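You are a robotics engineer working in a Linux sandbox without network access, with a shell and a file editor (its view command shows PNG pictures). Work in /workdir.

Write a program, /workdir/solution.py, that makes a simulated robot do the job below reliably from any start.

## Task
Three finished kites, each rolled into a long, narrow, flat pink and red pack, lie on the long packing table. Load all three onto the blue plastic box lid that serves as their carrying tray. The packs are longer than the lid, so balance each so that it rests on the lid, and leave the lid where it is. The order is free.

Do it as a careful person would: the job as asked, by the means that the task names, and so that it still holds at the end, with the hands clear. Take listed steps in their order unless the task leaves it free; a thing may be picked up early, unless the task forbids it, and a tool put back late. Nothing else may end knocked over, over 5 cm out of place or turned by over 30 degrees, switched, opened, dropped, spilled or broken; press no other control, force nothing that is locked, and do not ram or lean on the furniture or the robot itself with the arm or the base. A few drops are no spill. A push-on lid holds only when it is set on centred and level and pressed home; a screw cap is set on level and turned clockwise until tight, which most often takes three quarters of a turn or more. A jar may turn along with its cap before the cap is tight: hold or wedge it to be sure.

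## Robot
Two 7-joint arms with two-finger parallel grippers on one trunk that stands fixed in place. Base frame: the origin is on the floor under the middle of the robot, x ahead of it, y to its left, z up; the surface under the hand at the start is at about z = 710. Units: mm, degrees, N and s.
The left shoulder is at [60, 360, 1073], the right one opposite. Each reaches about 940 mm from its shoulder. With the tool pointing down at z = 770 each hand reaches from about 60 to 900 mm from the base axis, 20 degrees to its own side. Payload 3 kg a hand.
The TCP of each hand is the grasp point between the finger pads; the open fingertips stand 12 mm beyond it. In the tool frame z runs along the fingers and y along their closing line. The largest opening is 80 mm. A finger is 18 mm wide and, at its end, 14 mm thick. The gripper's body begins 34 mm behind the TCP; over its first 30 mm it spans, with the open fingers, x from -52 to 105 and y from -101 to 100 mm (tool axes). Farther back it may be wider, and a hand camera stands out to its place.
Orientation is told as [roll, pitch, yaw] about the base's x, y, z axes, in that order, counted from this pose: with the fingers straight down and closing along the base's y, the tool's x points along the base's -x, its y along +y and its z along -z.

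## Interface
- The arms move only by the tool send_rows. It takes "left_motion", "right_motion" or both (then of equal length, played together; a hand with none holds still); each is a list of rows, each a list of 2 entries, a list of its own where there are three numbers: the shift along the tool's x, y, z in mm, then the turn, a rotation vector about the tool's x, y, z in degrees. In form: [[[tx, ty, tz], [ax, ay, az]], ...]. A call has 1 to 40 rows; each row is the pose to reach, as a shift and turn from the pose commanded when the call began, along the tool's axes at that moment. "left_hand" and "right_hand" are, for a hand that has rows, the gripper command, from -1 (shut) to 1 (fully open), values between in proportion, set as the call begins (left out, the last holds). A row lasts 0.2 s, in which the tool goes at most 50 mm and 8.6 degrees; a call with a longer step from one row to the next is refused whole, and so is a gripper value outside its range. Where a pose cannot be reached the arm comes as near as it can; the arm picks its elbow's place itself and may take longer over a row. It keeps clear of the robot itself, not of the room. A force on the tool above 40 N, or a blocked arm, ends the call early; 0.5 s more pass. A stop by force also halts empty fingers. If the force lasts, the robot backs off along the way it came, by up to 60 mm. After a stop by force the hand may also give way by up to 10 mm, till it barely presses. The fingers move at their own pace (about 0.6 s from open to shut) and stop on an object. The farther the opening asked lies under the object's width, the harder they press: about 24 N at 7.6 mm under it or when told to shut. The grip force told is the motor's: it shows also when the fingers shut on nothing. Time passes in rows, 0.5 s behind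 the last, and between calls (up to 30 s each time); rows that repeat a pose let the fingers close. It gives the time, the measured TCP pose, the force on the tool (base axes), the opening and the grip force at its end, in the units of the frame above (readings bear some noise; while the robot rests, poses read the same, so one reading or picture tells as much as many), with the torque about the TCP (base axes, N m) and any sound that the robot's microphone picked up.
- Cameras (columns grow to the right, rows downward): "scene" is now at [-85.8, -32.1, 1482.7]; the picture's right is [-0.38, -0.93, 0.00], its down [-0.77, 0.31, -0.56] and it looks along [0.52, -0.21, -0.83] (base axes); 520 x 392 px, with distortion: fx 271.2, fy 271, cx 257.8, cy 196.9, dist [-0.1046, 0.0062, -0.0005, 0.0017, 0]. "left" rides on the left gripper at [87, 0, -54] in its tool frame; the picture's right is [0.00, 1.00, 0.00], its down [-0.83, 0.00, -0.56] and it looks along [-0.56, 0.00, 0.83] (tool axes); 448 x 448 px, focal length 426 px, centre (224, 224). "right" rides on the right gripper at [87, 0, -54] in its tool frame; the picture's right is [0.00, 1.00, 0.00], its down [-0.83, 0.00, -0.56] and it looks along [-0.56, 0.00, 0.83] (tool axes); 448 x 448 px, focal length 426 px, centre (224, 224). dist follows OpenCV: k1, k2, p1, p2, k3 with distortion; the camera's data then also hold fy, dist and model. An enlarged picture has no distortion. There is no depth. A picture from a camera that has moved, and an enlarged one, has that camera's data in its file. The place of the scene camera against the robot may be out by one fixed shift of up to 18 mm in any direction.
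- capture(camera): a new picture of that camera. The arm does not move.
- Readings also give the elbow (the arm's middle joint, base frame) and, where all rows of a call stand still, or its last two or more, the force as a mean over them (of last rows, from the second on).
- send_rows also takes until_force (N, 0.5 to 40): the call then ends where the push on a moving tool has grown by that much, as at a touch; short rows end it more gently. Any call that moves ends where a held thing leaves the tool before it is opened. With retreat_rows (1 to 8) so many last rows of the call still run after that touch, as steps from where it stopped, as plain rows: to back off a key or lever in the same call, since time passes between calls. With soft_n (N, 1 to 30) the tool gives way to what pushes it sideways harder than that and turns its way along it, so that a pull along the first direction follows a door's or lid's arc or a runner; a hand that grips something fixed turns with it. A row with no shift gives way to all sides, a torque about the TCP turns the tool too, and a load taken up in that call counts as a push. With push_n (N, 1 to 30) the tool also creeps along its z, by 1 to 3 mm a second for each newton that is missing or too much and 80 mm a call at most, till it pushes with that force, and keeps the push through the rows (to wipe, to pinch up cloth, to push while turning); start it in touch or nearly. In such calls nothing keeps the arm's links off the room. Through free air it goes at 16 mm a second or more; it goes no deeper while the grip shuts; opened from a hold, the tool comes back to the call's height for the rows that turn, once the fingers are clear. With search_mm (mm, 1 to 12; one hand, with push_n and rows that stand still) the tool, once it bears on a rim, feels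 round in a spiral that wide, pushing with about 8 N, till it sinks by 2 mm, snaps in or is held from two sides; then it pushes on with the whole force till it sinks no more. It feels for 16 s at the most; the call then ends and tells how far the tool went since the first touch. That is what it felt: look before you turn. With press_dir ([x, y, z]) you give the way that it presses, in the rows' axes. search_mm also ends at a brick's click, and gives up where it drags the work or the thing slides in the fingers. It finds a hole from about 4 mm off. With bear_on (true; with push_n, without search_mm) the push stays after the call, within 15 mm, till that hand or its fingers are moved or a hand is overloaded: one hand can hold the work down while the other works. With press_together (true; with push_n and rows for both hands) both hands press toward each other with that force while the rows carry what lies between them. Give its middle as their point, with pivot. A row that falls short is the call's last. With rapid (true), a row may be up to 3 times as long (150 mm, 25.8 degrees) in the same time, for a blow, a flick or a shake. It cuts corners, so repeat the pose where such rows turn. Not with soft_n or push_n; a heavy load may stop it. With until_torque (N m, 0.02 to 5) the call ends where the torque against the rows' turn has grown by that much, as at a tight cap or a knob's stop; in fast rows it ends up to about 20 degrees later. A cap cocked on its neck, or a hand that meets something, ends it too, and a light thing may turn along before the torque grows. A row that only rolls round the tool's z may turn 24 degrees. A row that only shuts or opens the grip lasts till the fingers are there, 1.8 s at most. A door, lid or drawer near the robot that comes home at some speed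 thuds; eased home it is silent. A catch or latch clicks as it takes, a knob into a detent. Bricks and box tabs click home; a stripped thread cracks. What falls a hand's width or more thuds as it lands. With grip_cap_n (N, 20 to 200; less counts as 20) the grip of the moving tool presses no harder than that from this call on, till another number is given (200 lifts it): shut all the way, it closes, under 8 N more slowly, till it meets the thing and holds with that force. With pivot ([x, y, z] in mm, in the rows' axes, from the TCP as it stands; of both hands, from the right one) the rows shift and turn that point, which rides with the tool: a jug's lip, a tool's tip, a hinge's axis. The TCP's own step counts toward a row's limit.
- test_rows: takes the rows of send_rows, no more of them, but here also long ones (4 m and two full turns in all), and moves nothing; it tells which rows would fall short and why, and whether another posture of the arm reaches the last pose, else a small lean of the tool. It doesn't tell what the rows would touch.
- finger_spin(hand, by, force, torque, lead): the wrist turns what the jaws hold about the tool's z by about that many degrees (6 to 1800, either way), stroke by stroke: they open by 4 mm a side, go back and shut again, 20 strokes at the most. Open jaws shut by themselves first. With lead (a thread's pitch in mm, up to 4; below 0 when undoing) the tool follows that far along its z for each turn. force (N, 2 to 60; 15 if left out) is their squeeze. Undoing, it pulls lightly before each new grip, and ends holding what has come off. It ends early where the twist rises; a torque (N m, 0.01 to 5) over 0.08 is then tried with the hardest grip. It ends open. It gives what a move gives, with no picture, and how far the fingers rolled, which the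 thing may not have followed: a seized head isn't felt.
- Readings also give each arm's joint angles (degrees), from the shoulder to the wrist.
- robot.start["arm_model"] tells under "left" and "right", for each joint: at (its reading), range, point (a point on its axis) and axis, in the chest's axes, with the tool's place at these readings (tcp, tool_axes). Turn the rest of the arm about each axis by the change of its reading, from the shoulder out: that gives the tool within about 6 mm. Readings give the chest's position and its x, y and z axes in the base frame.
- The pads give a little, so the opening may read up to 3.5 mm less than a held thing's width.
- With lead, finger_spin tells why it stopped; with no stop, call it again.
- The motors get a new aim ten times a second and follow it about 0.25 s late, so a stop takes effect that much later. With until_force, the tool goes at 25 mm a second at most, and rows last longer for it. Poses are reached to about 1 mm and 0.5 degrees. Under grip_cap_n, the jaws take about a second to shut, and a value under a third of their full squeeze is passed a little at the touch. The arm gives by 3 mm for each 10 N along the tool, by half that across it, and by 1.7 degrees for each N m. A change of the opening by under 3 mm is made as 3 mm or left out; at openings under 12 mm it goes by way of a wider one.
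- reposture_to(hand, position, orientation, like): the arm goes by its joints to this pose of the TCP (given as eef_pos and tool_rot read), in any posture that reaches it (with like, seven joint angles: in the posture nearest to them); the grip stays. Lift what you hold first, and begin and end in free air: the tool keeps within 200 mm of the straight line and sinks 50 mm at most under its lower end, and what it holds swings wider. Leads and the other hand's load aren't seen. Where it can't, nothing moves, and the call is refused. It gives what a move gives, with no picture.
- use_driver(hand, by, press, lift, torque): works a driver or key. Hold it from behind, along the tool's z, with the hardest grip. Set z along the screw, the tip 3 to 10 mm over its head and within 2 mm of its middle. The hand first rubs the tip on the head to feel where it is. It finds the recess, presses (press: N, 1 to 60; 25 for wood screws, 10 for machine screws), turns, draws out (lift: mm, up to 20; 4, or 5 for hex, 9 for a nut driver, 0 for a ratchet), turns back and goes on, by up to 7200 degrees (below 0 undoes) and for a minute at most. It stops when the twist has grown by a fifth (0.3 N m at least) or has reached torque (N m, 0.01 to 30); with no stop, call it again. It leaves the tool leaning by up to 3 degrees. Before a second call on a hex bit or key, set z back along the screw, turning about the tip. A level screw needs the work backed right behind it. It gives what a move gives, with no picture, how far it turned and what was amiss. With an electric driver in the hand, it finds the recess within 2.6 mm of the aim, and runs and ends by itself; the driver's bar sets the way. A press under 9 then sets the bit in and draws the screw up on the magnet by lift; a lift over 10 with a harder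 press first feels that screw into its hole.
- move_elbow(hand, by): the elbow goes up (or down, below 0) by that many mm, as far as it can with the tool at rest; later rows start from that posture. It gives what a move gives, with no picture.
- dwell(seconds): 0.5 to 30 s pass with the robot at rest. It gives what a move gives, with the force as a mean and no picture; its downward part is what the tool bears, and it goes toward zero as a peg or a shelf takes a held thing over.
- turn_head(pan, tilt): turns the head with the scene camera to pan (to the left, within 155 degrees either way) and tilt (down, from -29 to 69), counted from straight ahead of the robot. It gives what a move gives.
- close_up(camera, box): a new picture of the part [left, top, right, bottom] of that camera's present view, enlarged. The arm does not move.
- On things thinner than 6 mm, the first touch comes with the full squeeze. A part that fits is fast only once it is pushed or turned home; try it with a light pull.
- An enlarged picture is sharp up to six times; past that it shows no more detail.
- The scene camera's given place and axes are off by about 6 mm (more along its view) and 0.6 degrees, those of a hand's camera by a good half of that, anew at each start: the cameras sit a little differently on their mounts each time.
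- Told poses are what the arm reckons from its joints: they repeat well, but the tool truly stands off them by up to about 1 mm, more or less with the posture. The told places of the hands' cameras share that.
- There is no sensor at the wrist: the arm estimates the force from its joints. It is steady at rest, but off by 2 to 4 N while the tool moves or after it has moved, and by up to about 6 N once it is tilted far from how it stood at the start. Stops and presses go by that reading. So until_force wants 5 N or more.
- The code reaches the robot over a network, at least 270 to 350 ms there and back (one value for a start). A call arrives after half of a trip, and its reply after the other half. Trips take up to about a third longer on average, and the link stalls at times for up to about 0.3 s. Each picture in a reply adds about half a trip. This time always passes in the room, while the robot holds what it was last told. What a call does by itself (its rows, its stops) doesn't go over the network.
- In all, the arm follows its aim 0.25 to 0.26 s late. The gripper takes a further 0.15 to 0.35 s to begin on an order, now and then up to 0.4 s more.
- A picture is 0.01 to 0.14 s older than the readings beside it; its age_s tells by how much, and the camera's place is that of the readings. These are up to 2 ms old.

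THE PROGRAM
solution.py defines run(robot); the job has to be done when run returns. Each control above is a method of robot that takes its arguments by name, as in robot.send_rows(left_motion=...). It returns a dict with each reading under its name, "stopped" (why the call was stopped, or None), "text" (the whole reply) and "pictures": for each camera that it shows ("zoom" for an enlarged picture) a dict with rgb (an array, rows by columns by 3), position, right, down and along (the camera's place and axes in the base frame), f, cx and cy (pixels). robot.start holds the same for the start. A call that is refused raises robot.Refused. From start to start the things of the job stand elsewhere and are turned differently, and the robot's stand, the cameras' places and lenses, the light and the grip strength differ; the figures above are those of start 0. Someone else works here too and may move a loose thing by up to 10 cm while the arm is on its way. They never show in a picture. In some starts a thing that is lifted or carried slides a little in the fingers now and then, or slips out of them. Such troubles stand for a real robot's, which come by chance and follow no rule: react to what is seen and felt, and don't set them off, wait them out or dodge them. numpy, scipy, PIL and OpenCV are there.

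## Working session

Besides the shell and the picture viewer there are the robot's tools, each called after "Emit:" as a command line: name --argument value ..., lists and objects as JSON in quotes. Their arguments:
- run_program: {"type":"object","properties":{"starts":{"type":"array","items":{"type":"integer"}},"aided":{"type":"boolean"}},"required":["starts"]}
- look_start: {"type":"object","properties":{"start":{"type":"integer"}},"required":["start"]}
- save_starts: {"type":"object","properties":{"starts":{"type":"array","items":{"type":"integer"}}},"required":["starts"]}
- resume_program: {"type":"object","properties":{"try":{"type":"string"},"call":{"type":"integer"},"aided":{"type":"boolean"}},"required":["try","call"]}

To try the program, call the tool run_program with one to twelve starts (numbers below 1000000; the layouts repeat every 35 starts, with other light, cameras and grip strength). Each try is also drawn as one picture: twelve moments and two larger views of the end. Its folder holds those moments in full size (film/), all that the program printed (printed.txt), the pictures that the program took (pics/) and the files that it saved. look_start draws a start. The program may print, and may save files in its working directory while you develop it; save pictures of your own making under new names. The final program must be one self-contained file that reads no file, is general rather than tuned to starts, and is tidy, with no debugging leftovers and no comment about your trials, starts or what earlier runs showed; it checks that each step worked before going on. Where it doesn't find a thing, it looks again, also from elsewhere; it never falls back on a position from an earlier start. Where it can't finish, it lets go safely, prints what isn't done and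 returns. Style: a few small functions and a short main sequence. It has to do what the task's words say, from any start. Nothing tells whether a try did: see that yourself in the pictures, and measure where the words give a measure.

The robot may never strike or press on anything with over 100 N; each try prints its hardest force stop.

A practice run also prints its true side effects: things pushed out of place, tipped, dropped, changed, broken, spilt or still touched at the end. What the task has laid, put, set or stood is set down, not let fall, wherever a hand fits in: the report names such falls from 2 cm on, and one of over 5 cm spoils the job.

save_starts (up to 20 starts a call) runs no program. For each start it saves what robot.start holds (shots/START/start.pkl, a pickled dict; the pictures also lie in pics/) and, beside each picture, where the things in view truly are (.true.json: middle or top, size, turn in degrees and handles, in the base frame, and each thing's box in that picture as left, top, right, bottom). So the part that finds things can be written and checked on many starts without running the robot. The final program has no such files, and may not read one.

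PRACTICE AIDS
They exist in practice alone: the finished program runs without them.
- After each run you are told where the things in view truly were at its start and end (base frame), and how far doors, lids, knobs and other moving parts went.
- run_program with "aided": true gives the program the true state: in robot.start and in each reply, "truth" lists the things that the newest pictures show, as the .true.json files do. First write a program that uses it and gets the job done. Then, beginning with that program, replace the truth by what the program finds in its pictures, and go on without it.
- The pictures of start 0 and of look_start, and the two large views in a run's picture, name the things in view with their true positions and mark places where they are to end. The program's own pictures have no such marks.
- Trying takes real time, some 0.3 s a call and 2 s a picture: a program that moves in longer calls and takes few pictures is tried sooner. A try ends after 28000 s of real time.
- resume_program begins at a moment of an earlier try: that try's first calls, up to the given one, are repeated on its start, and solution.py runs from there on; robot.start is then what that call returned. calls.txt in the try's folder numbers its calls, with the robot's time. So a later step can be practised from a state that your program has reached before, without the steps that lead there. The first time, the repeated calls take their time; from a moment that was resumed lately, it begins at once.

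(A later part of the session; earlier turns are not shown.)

```bash
cd /workdir && grep -v "DEBUG(" dev/main.py > solution.py && python3 -c "import solution" && wc solution.py && cat solution.py
```

```text
  566  3459 26856 solution.py
"""Load the three packed kites side by side onto the blue box lid.

Each round surveys the table, moves one pack that is not yet seated and parks the arm again, so a
pack that slipped or was moved is simply met anew. A "place" is an array [x, y, angle] in the base
frame (mm, degrees); its angle is that of the thing's long side, or the yaw of a hand.
"""
from collections import namedtuple

import cv2
import numpy as np
from scipy.spatial.transform import Rotation

TABLE_Z = 710.0
PACK = (690.0, 48.0, 8.0)           # length, width, height
LID = (400.0, 290.0, 23.0)
LID_TOP = TABLE_Z + LID[2]
PACK_COUNT = 3
SLOT_PITCH = 82.0                   # leaves room for a finger between two packs
SEATED = (50.0, 28.0, 4.0)          # along, across, turn: how near its slot a pack has to lie
ROUNDS = 20

SHOULDER = {"right": np.array([60.0, -360.0]), "left": np.array([60.0, 360.0])}
PARK = {"right": np.array([380.0, -540.0, 0.0]), "left": np.array([380.0, 520.0, 0.0])}
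PARK_JOINTS = [-28.0, -33.0, 0.0, 135.0, 0.0, 78.0, -28.0]   # elbow up, out of the head's view
PARK_Z, CLEAR_Z, HOVER_Z = 1170.0, 880.0, 800.0
REACH = (230.0, 760.0)              # of a hand that points down, from its shoulder, with a margin
REACH_MARGIN = 25.0
RELAY_STOPS = [np.array([x, y, 0.0]) for x in range(560, 721, 40) for y in range(-120, 241, 20)]   # between the arms
MOUNT_X = 195.0                     # packs stay ahead of this line, clear of the robot's mount
FINGERTIP, FINGER_THICKNESS, FULL_OPENING = 12.0, 14.0, 80.0
FINGER_ROOM = 28.0                  # the least gap beside a pack that a finger is put into
CARRY_Z, SAG = 788.0, 0.45          # a pack is carried higher by SAG for each mm that it is held off centre
EASY_OFFSET = 100.0                 # how far from its middle a pack is readily held
TOUCH_N, CREEP = 7.0, 1.3           # the force that tells a touch, and the mm a row toward it

HEAD_VIEWS = ((-10.0, 52.0), (-28.0, 48.0), (8.0, 56.0))
WORK_AREA, WORK_SPAN = np.array([680.0, -130.0, 0.0]), (620.0, 620.0, 90.0)
MAP_ORIGIN, MAP_STEP = np.array([0.0, -1050.0]), 2.0
MAP_POINTS = MAP_ORIGIN + MAP_STEP * np.dstack(np.meshgrid(np.arange(700), np.arange(875)))
CLEAR_FIT, PARTIAL_FIT = 0.6, 0.15  # least scores of a thing in full view, and of one mostly hidden
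BETTER_FIT = 0.1                    # gain in score that tells that a thing has been moved

Move = namedtuple("Move", "cost hand pack offset target")
Room = namedtuple("Room", "lid others failures")   # what a move of one pack has to allow for


# ---------------------------------------------------------------- plane geometry

def wrap(angle):
    """The same line direction, between -90 and 90 degrees."""
    return (angle + 90.0) % 180.0 - 90.0


def axes(place):
    """Rows: the unit vectors along and across a place."""
    c, s = np.cos(np.radians(place[2])), np.sin(np.radians(place[2]))
    return np.array([[c, s], [-s, c]])


def shifted(place, along=0.0, across=0.0, turn=0.0):
    return np.append(place[:2] + np.array([along, across]) @ axes(place), place[2] + turn)


def relative(place, origin):
    """Along, across and turn of a place, seen from another."""
    return np.append(axes(origin) @ (place[:2] - origin[:2]), wrap(place[2] - origin[2]))


def near(place, origin, tolerance):
    return bool(np.all(np.abs(relative(place, origin)) <= tolerance))


def facing_like(place, other):
    """The place, with the one of its two directions that the wrist comes to best from the other's."""
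    angle = other[2] + wrap(place[2] - other[2])
    return np.append(place[:2], angle if abs(angle) <= 105 else wrap(angle))


def distance_to_box(points, place, size):
    outside = np.abs((points - place[:2]) @ axes(place).T) - np.array(size[:2]) / 2
    return np.linalg.norm(np.maximum(outside, 0.0), axis=-1)


def centre_line(pack):
    return pack[:2] + np.linspace(-0.5, 0.5, 70)[:, None] * PACK[0] * axes(pack)[0]


def gap_between(pack, place, size):
    return distance_to_box(centre_line(pack), place, size).min() - PACK[1] / 2


def over_lid(place, lid):
    return distance_to_box(place[:2], lid, LID) == 0


def mount_overlap(pack):
    """How far a pack's near corner reaches over the line before the robot's mount."""
    return max(0.0, MOUNT_X - pack[0] + np.abs(axes(pack)[:, 0]) @ PACK[:2] / 2)


def underside_z(pack, offset, lid):
    """Height of a pack's underside, offset along it: on the table, on the lid, or sloping between."""
    if over_lid(pack, lid):
        return LID_TOP
    spots = np.linspace(-0.5, 0.5, 70) * PACK[0]
    borne = spots[distance_to_box(centre_line(pack), lid, LID) == 0]
    if not len(borne):
        return TABLE_Z
    rim = borne[np.abs(borne).argmin()]
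    foot = -np.copysign(PACK[0] / 2, rim)
    return TABLE_Z + LID[2] * (offset - foot) / (rim - foot)


# ---------------------------------------------------------------- finding things in a picture

def evidence(picture, size):
    """Per pixel: positive for the thing's colours, negative for its surroundings', 0 for grey."""
    hsv = cv2.cvtColor(picture["rgb"].astype(np.float32) / 255, cv2.COLOR_RGB2HSV)
    hue, saturation, value = cv2.split(hsv)
    coloured = (saturation > 0.22) & (value > 0.12)
    woody = (hue > 20) & (hue < 50) & (saturation > 0.3)
    wood_hue = min(np.median(hue[woody]), 33.0) if woody.mean() > 0.1 else 30.0
    ground = coloured & (hue > wood_hue - 8) & (hue < 195)
    blue = coloured & (hue > 216) & (hue < 238)
    red = coloured & ((hue < wood_hue - 11) | (hue > 255))
    return np.float32(1.0 * blue - ground if size is LID else 1.0 * red - ground - 0.5 * blue)


def top_view(picture, size, underside):
    """The picture's evidence for a thing that lies at a given height, as a map seen from above."""
    z = underside + size[2] * (0.5 if size is LID else 0.75)
    rays = np.dstack([MAP_POINTS, np.full(MAP_POINTS.shape[:2], z)]) - picture["position"]
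    depth = np.maximum(rays @ picture["along"], 1.0)
    x, y = rays @ picture["right"] / depth, rays @ picture["down"] / depth
    r = x * x + y * y
    k1, k2, p1, p2, k3 = picture.get("dist", np.zeros(5))
    gain = 1 + r * (k1 + r * (k2 + r * k3))
    u = picture["f"] * (x * gain + 2 * p1 * x * y + p2 * (r + 2 * x * x))
    v = picture.get("fy", picture["f"]) * (y * gain + p1 * (r + 2 * y * y) + 2 * p2 * x * y)
    pixels = np.dstack([u + picture["cx"], v + picture["cy"]]) - 0.5
    pixels[r > 2.2] = -9.0
    return cv2.remap(evidence(picture, size), np.float32(pixels), None, cv2.INTER_LINEAR)


def search_box(view, size, guess, span, step):
    """The place within span (along, across, turn) of the guess where a box fits best, and its score."""
    inner = np.round(np.array(size[:2]) / 2 / step).astype(int)
    outer = inner + np.round(np.array([24.0, 12.0]) / step).astype(int)
    slack = np.round(np.array(span[:2]) / step).astype(int)
    half = outer + slack
    turns = int(np.ceil(np.radians(span[2]) * size[0] / (3 * step)))
    best = guess, -np.inf
    for turn in np.linspace(-span[2], span[2], 2 * turns + 1):
        place = shifted(guess, turn=turn)
        corner = shifted(place, *(-half * step))[:2]
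        to_map = np.column_stack([axes(place).T * step, corner - MAP_ORIGIN]) / MAP_STEP
        patch = cv2.warpAffine(view, to_map, tuple(2 * half + 1), flags=cv2.INTER_LINEAR | cv2.WARP_INVERSE_MAP)
        inside, around = (cv2.boxFilter(patch, -1, tuple(2 * h + 1), normalize=False) for h in (inner, outer))
        score = (inside - 0.7 * (around - inside)) / np.prod(2 * inner + 1)
        score = score[outer[1]:-outer[1], outer[0]:-outer[0]]
        row, column = np.unravel_index(score.argmax(), score.shape)
        if score[row, column] > best[1]:
            best = shifted(place, *((np.array([column, row]) - slack) * step)), score[row, column]
    return best


def fit_box(view, size, guess, span, least_score):
    """The box's place, searched coarsely and then finely; None if it fits too badly."""
    rough, _ = search_box(view, size, guess, span, 4.0)
    place, score = search_box(view, size, rough, np.minimum(span, (10.0, 10.0, 2.0)), 1.0)
    return place if score >= least_score else None


def locate(picture, size, guess, underside, span, least_score=PARTIAL_FIT):
    return fit_box(top_view(picture, size, underside), size, guess, span, least_score)


def moved_to(picture, size, place, underside, span):
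    """Where a partly hidden thing has gone, if a place within span fits clearly better; else None."""
    view = top_view(picture, size, underside)
    _, score = search_box(view, size, place, (16.0, 16.0, 2.0), 4.0)
    return fit_box(view, size, place, span, score + BETTER_FIT)


def track_lid(picture, lid):
    """The same place as before, unless the picture shows that the lid has been moved."""
    moved = moved_to(picture, LID, lid, TABLE_Z, (130.0, 130.0, 35.0))
    return lid if moved is None else moved


def find_packs(picture, lid):
    """The packs that the picture shows, anywhere in the work area."""
    view, packs = top_view(picture, PACK, TABLE_Z), []
    while len(packs) < PACK_COUNT:
        pack = fit_box(view, PACK, WORK_AREA, WORK_SPAN, CLEAR_FIT)
        if pack is None:
            break
        view[distance_to_box(MAP_POINTS, pack, PACK) < 4] = 0
        underside = underside_z(pack, 0.0, lid)
        closer = picture["position"][:2] - pack[:2]
        pack[:2] += closer * (underside - TABLE_Z) / (picture["position"][2] - TABLE_Z)
        if underside > TABLE_Z:
            pack = locate(picture, PACK, pack, underside, (20.0, 8.0, 1.0), -np.inf)
        packs.append(np.append(pack[:2], wrap(pack[2])))
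    return packs


# ---------------------------------------------------------------- the robot

class Rig:
    """The robot with its latest readings; the hands always point down."""

    def __init__(self, robot):
        self.robot, self.state, self.head_shift = robot, robot.start, np.zeros(3)

    def place(self, hand):
        return np.append(self.state[hand + "_eef_pos"][:2], self.state[hand + "_tool_rot"][2])

    def z(self, hand):
        return self.state[hand + "_eef_pos"][2]

    def held_width(self, hand):
        """The width of what the fingers squeeze; 0 if they squeeze nothing."""
        width = self.state[hand + "_gripper_width"]
        return width if width > 3 and self.state[hand + "_finger_force"] > 5 else 0.0

    def holds(self, hand):
        return self.held_width(hand) > 0

    def picture(self, camera):
        picture = dict(self.robot.capture(camera=camera)["pictures"][camera])
        if camera == "scene":
            picture["position"] = picture["position"] + self.head_shift
        return picture

    def follow(self, hand, path, opening=None, **options):
        """Pass through a list of (place, z); False if the robot refused or stopped on the way."""
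        if opening is not None:
            options[hand + "_hand"] = 2 * opening / FULL_OPENING - 1
        down = Rotation.from_euler("y", 180, degrees=True)
        for first in range(0, len(path), 40):
            back = (Rotation.from_euler("xyz", self.state[hand + "_tool_rot"], degrees=True) * down).inv()
            rows = [[back.apply(np.append(place[:2], z) - self.state[hand + "_eef_pos"]).tolist(),
                     (back * Rotation.from_euler("z", place[2], degrees=True) * down).as_rotvec(degrees=True).tolist()]
                    for place, z in path[first:first + 40]]
            try:
                self.state = self.robot.send_rows(**{hand + "_motion": rows}, **options)
            except self.robot.Refused:
                return False
            if self.state["stopped"]:
                return False
        return True

    def line(self, hand, place, z, pace):
        """A straight path that starts and ends softly, at pace mm a row on average."""
        start, start_z = self.place(hand), self.z(hand)
        length = np.linalg.norm(np.append(place[:2] - start[:2], z - start_z))
        rows = int(max(length, 6 * abs(place[2] - start[2])) / pace) + 2
        t = np.minimum(np.arange(1, rows + 2) / rows, 1.0)
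        return [(start + s * (place - start), start_z + s * (z - start_z)) for s in t * t * (3 - 2 * t)]

    def go(self, hand, place, z, pace=31.0, **options):
        """True if the hand arrived."""
        self.follow(hand, self.line(hand, place, z, pace), **options)
        return near(self.place(hand), place, (6.0, 6.0, 2.0)) and abs(self.z(hand) - z) < 6

    def set_fingers(self, hand, opening, rise=0.0):
        self.follow(hand, [(self.place(hand), self.z(hand) + rise)] * 5, opening)

    def lower(self, hand, place, surface, lowest):
        """Creep down till the surface is touched, the fingertips are at the lowest height or the load slips."""
        end, held = lowest + FINGERTIP, self.holds(hand)
        for _ in range(3):
            start = self.z(hand)
            heights = np.linspace(start, end, int(abs(start - end) / CREEP) + 2)[1:]
            ran_out = self.follow(hand, [(place, z) for z in heights], until_force=TOUCH_N)
            arrived = self.z(hand) < surface + FINGERTIP + 5 or self.z(hand) > start - 2
            if ran_out or arrived or held != self.holds(hand):
                return

    def look_from_park(self, hand, aim):
        """The hand camera's picture, with the parked hand turned toward a place."""
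        x, y = aim[:2] - PARK[hand][:2]
        self.go(hand, shifted(PARK[hand], turn=np.degrees(np.arctan2(y, x))), PARK_Z)
        picture = self.picture(hand)
        self.park(hand)
        return picture

    def park(self, hand):
        if self.z(hand) < CLEAR_Z:
            self.go(hand, self.place(hand), CLEAR_Z, pace=20.0)
        try:
            self.state = self.robot.reposture_to(hand=hand, position=[*PARK[hand][:2], PARK_Z],
                                                 orientation=[0.0, 0.0, 0.0], like=PARK_JOINTS)
        except self.robot.Refused:
            self.go(hand, PARK[hand], PARK_Z)


# ---------------------------------------------------------------- surveying

def views(rig):
    """Pictures of the table, from one viewpoint after another."""
    for pan, tilt in HEAD_VIEWS:
        if not np.allclose(rig.state["head pan, tilt"], (pan, tilt), atol=1.0):
            rig.state = rig.robot.turn_head(pan=pan, tilt=tilt)
        yield rig.picture("scene")
    for hand in PARK:
        yield rig.look_from_park(hand, WORK_AREA)


def survey(rig, lid=None):
    """The lid (or None) and the packs, looking from as many viewpoints as it takes to find them all."""
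    packs = []
    for picture in views(rig):
        lid = locate(picture, LID, WORK_AREA, TABLE_Z, WORK_SPAN) if lid is None else track_lid(picture, lid)
        if lid is not None:
            packs += [pack for pack in find_packs(picture, lid)
                      if not any(near(pack, known, (150.0, 35.0, 5.0)) for known in packs)]
        if len(packs) >= PACK_COUNT:
            break
    return lid, packs[:PACK_COUNT]


def align_head_camera(rig, lid, packs):
    """Shift the head camera's given place until it agrees with the hands' cameras on the things."""
    right, left = rig.look_from_park("right", lid), rig.look_from_park("left", np.mean(packs, axis=0))
    head = rig.picture("scene")
    things = [(LID, lid, locate(right, LID, lid, TABLE_Z, (60.0, 60.0, 4.0), CLEAR_FIT / 2))]
    things += [(PACK, pack, locate(left, PACK, pack, TABLE_Z, (60.0, 32.0, 2.0), CLEAR_FIT)) for pack in packs]
    pairs = [(locate(head, size, guess, TABLE_Z, (12.0, 12.0, 2.0), CLEAR_FIT), measured)
             for size, guess, measured in things]
    pairs = [(seen, measured) for seen, measured in pairs if seen is not None and measured is not None]
    if pairs:
        slopes = [(seen[:2] - head["position"][:2]) / (head["position"][2] - TABLE_Z) for seen, _ in pairs]
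        effect = np.vstack([np.column_stack([np.eye(2), slope]) for slope in slopes])
        errors = np.concatenate([measured[:2] - seen[:2] for seen, measured in pairs])
        rig.head_shift += np.linalg.solve(effect.T @ effect + 0.03 * np.eye(3), effect.T @ errors)


# ---------------------------------------------------------------- planning

def in_reach(hand, points, margin=0.0):
    distance = np.linalg.norm(points - SHOULDER[hand], axis=-1)
    return (distance >= REACH[0] - margin) & (distance <= REACH[1] + margin)


def offsets_in_reach(hand, *places):
    """The spots along a pack, nearest to its middle first, that the hand reaches at all these places."""
    offsets = np.array(sorted(range(-240, 241, 10), key=abs), float)
    for place in places:
        offsets = offsets[in_reach(hand, place[:2] + offsets[:, None] * axes(place)[0])]
    return offsets


def least_offset(place):
    return min((abs(o) for hand in SHOULDER for o in offsets_in_reach(hand, place)[:1]), default=1000.0)


def seated(pack, slots):
    return any(near(pack, slot, SEATED) for slot in slots)


def plan_slots(lid, packs):
    """Three places side by side on the lid: lengthwise and centred, as far as the room allows."""
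    later, options = sorted(packs, key=lambda pack: pack[1])[1:], []
    for turn in range(-75, 91, 15):
        for shift in range(-70, 71, 10):
            middle = shifted(shifted(lid, turn=turn), shift)
            slots = [shifted(middle, across=k * SLOT_PITCH) for k in (-1, 0, 1)]
            if not all(over_lid(shifted(slot, along), lid) for slot in slots for along in (-110, 110)):
                continue
            cost = {0: 0, 90: 200}.get(turn, 250) + 2 * abs(shift) + max(map(least_offset, slots))
            cost += 2000 * any(mount_overlap(slot) for slot in slots)
            cost += 500 * any(gap_between(slot, pack, PACK) < 0 for slot in slots for pack in later)
            cost -= 1000 * sum(seated(pack, slots) for pack in packs)
            options.append((cost, slots))
    return min(options, key=lambda option: option[0])[1]


def finger_gaps(pack, offset, room):
    """The free widths to the right and to the left of a pack, offset along it."""
    edges = np.array([shifted(pack, offset, side * PACK[1] / 2)[:2] for side in (-1, 1)])
    boxes = [(other, PACK) for other in room.others] + ([] if over_lid(pack, room.lid) else [(room.lid, LID)])
    gaps = np.full(2, 100.0)
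    for place, size in boxes:
        distances = distance_to_box(edges, place, size)
        gaps[distances.argmin()] = min(gaps[distances.argmin()], distances.min())
        if not distances.any():
            gaps[:] = 0.0
    return gaps


def best_move(pack, target, room):
    """The hand and the spot on the pack that bring it to the target most easily; None if none does."""
    target, moves = facing_like(target, pack), []
    for hand in SHOULDER:
        failed_spots = [shifted(move.pack, move.offset) for move in room.failures if move.hand == hand]
        for offset in offsets_in_reach(hand, pack, target):
            crowded = finger_gaps(pack, offset, room).min() < FINGER_ROOM
            failed = sum(near(shifted(pack, offset), spot, (40.0, 15.0, 5.0)) for spot in failed_spots)
            moves.append(Move(abs(offset) + 60 * crowded + 100 * max(0, failed - 1), hand, pack, offset, target))
    return min(moves, key=lambda move: move.cost, default=None)


def relay_move(pack, slot, room):
    """The move to a free place on the table from which the slot is reached best, with the cost of both."""
    boxes, moves = [(room.lid, LID)] + [(other, PACK) for other in room.others], []
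    leftmost = max(place[1] for place in [pack] + room.others)   # beyond the packs the table isn't clear
    for stop in RELAY_STOPS:
        free = stop[1] <= leftmost and min(gap_between(stop, *box) for box in boxes) >= 40
        if not free or near(pack, stop, (30.0, 30.0, 10.0)):
            continue
        first, second = best_move(pack, stop, room), best_move(stop, slot, room)
        if first and second:
            way = np.linalg.norm(stop[:2] - pack[:2])
            moves.append(first._replace(cost=second.cost + 0.3 * first.cost + 0.05 * way))
    return min(moves, key=lambda move: move.cost, default=None)


def plan_move(pack, slots, room):
    """Straight to a free slot if the pack can be held near its middle, else by way of a relay."""
    free = [slot for slot in slots if not any(near(other, slot, SEATED) for other in room.others)]
    if over_lid(pack, room.lid):
        slot = min(free, key=lambda slot: abs(relative(pack, slot)[1]))
    else:
        slot = max(free, key=lambda slot: np.linalg.norm(slot[:2] - SHOULDER["left"]))
    direct = best_move(pack, slot, room)
    if direct and (abs(direct.offset) <= EASY_OFFSET or over_lid(pack, room.lid)):
        return direct
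    relay = relay_move(pack, slot, room)
    return relay if relay and (not direct or relay.cost < abs(direct.offset) - 20) else direct


def next_move(waiting, packs, earlier, slots, lid, failures):
    """The move for the next pack: one that has just come to lie (it may be on top), else the rightmost."""
    def lay_there_before(pack):
        return any(near(pack, old, (25.0, 15.0, 3.0)) for old in earlier)

    for pack in sorted(waiting, key=lambda pack: (lay_there_before(pack), pack[1])):
        room = Room(lid, [other for other in packs if other is not pack], failures)
        move = plan_move(pack, slots, room)
        if move:
            return move, room
    return None, None


# ---------------------------------------------------------------- handling a pack

def hover_over(rig, move, lid):
    """Bring the hand over its spot on the pack; that spot as seen from close by, None if the pack has gone."""
    spot = shifted(move.pack, move.offset)
    if not rig.go(move.hand, spot, HOVER_Z, opening=FULL_OPENING):
        return None
    underside = underside_z(move.pack, 0.0, lid)
    if moved_to(rig.picture("scene"), PACK, move.pack, underside, (110.0, 16.0, 6.0)) is not None:
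        return None
    underside = underside_z(move.pack, move.offset, lid)
    seen = locate(rig.picture(move.hand), PACK, spot, underside, (0.0, 28.0, 0.0))
    return seen if seen is not None and near(seen, spot, (5.0, 22.0, 1.0)) else None


def slide_aside(rig, hand, spot, underside, distance):
    """Press on the pack with shut fingers and draw it sideways, away from its neighbour."""
    top = underside + PACK[2]
    if rig.go(hand, spot, top + FINGERTIP + 12, pace=15.0, opening=0.0):
        rig.lower(hand, spot, top, underside - 5)
        rig.follow(hand, rig.line(hand, shifted(spot, across=distance), rig.z(hand), 4.0), push_n=6.0)


def grasp(rig, hand, spot, underside, gap):
    """Put the fingers down beside the pack and shut them; True if they hold it."""
    opening = min(FULL_OPENING, PACK[1] + gap - FINGER_THICKNESS) if gap > FINGER_ROOM / 2 else FULL_OPENING
    if not rig.go(hand, spot, underside + FINGERTIP + 18, pace=15.0, opening=opening):
        return False
    rig.lower(hand, spot, underside, underside if underside >= LID_TOP else underside - 5)
    rig.set_fingers(hand, 0.0, rise=1.2)
    return abs(rig.held_width(hand) - PACK[1]) < 7


def carry(rig, hand, target, offset, z):
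    """Bring the held pack over the target, its end clear of the robot's mount; True if it is still held."""
    path = rig.line(hand, shifted(target, offset), z, 20.0)
    rig.follow(hand, [(place + [mount_overlap(shifted(place, -offset)), 0, 0], z) for place, z in path])
    return rig.holds(hand)


def bring_over_target(rig, move, lid, z):
    """Carry the pack over, following the lid if that is moved meanwhile; True if it is still held."""
    target = move.target
    for _ in range(3):
        if not carry(rig, move.hand, target, move.offset, z):
            return False
        seen = track_lid(rig.picture("scene"), lid)
        if seen is lid or not over_lid(target, lid):
            break
        target, lid = facing_like(shifted(seen, *relative(target, lid)), target), seen
        if not in_reach(move.hand, shifted(target, move.offset)[:2], REACH_MARGIN):
            target = move.pack
    return True


def set_down(rig, hand, surface):
    """Lower the held pack until it is borne; True if the fingers still had it then."""
    rig.go(hand, rig.place(hand), LID_TOP + PACK[2] + FINGERTIP + 8, pace=8.0)
    if rig.holds(hand):
        rig.lower(hand, rig.place(hand), surface, TABLE_Z - 5)
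    return rig.holds(hand)


def make_move(rig, move, room):
    """Do as much of the move as works; True if the pack was set down. The next survey shows the rest."""
    hand, lid = move.hand, room.lid
    spot = hover_over(rig, move, lid)
    if spot is None:
        return False
    underside = underside_z(move.pack, move.offset, lid)
    right, left = finger_gaps(move.pack, move.offset, room)
    if min(right, left) < FINGER_ROOM and abs(left - right) > 20:
        slide_aside(rig, hand, spot, underside, np.clip((left - right) / 2, -35.0, 35.0))
        return False
    done = grasp(rig, hand, spot, underside, min(right, left))
    if done:
        z = CARRY_Z + SAG * abs(move.offset)
        rig.go(hand, spot + [mount_overlap(move.pack), 0, 0], z, pace=12.0)
        done = (rig.holds(hand) and bring_over_target(rig, move, lid, z)
                and set_down(rig, hand, underside_z(move.target, move.offset, lid)))
    rig.set_fingers(hand, PACK[1] + 12)
    return done


# ---------------------------------------------------------------- the job

def load_packs(rig):
    """Move pack after pack until all are seated; what is left undone, or None."""
    lid, slots, filled, earlier, failures = None, [], [], [], []
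    for round_number in range(ROUNDS + 1):
        seen, packs = survey(rig, lid)
        if seen is None:
            return "the lid was not found"
        if seen is not lid:
            lid, slots = seen, plan_slots(seen, packs)
            filled = [slot for slot in slots if any(near(pack, slot, SEATED) for pack in packs)]
        waiting = [pack for pack in packs if not seated(pack, filled)]
        move, room = next_move(waiting, packs, earlier, slots, lid, failures)
        if move is None or round_number == ROUNDS:
            break
        filled = [slot for slot in filled if any(near(pack, slot, SEATED) for pack in room.others)]
        if make_move(rig, move, room):
            filled += [slot for slot in slots if near(move.target, slot, SEATED)]
        else:
            failures.append(move)
        rig.park(move.hand)
        earlier = packs
    missing = PACK_COUNT - len(packs) + len(waiting)
    return f"{missing} of the {PACK_COUNT} packs could not be seated on the lid" if missing else None


def run(robot):
    rig = Rig(robot)
    for hand in PARK:
        rig.park(hand)
    lid, packs = survey(rig)
    if packs:
        align_head_camera(rig, lid, packs)
    undone = load_packs(rig)
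    print(f"Not done: {undone}." if undone else "Done: all three packs lie balanced on the lid.")
```

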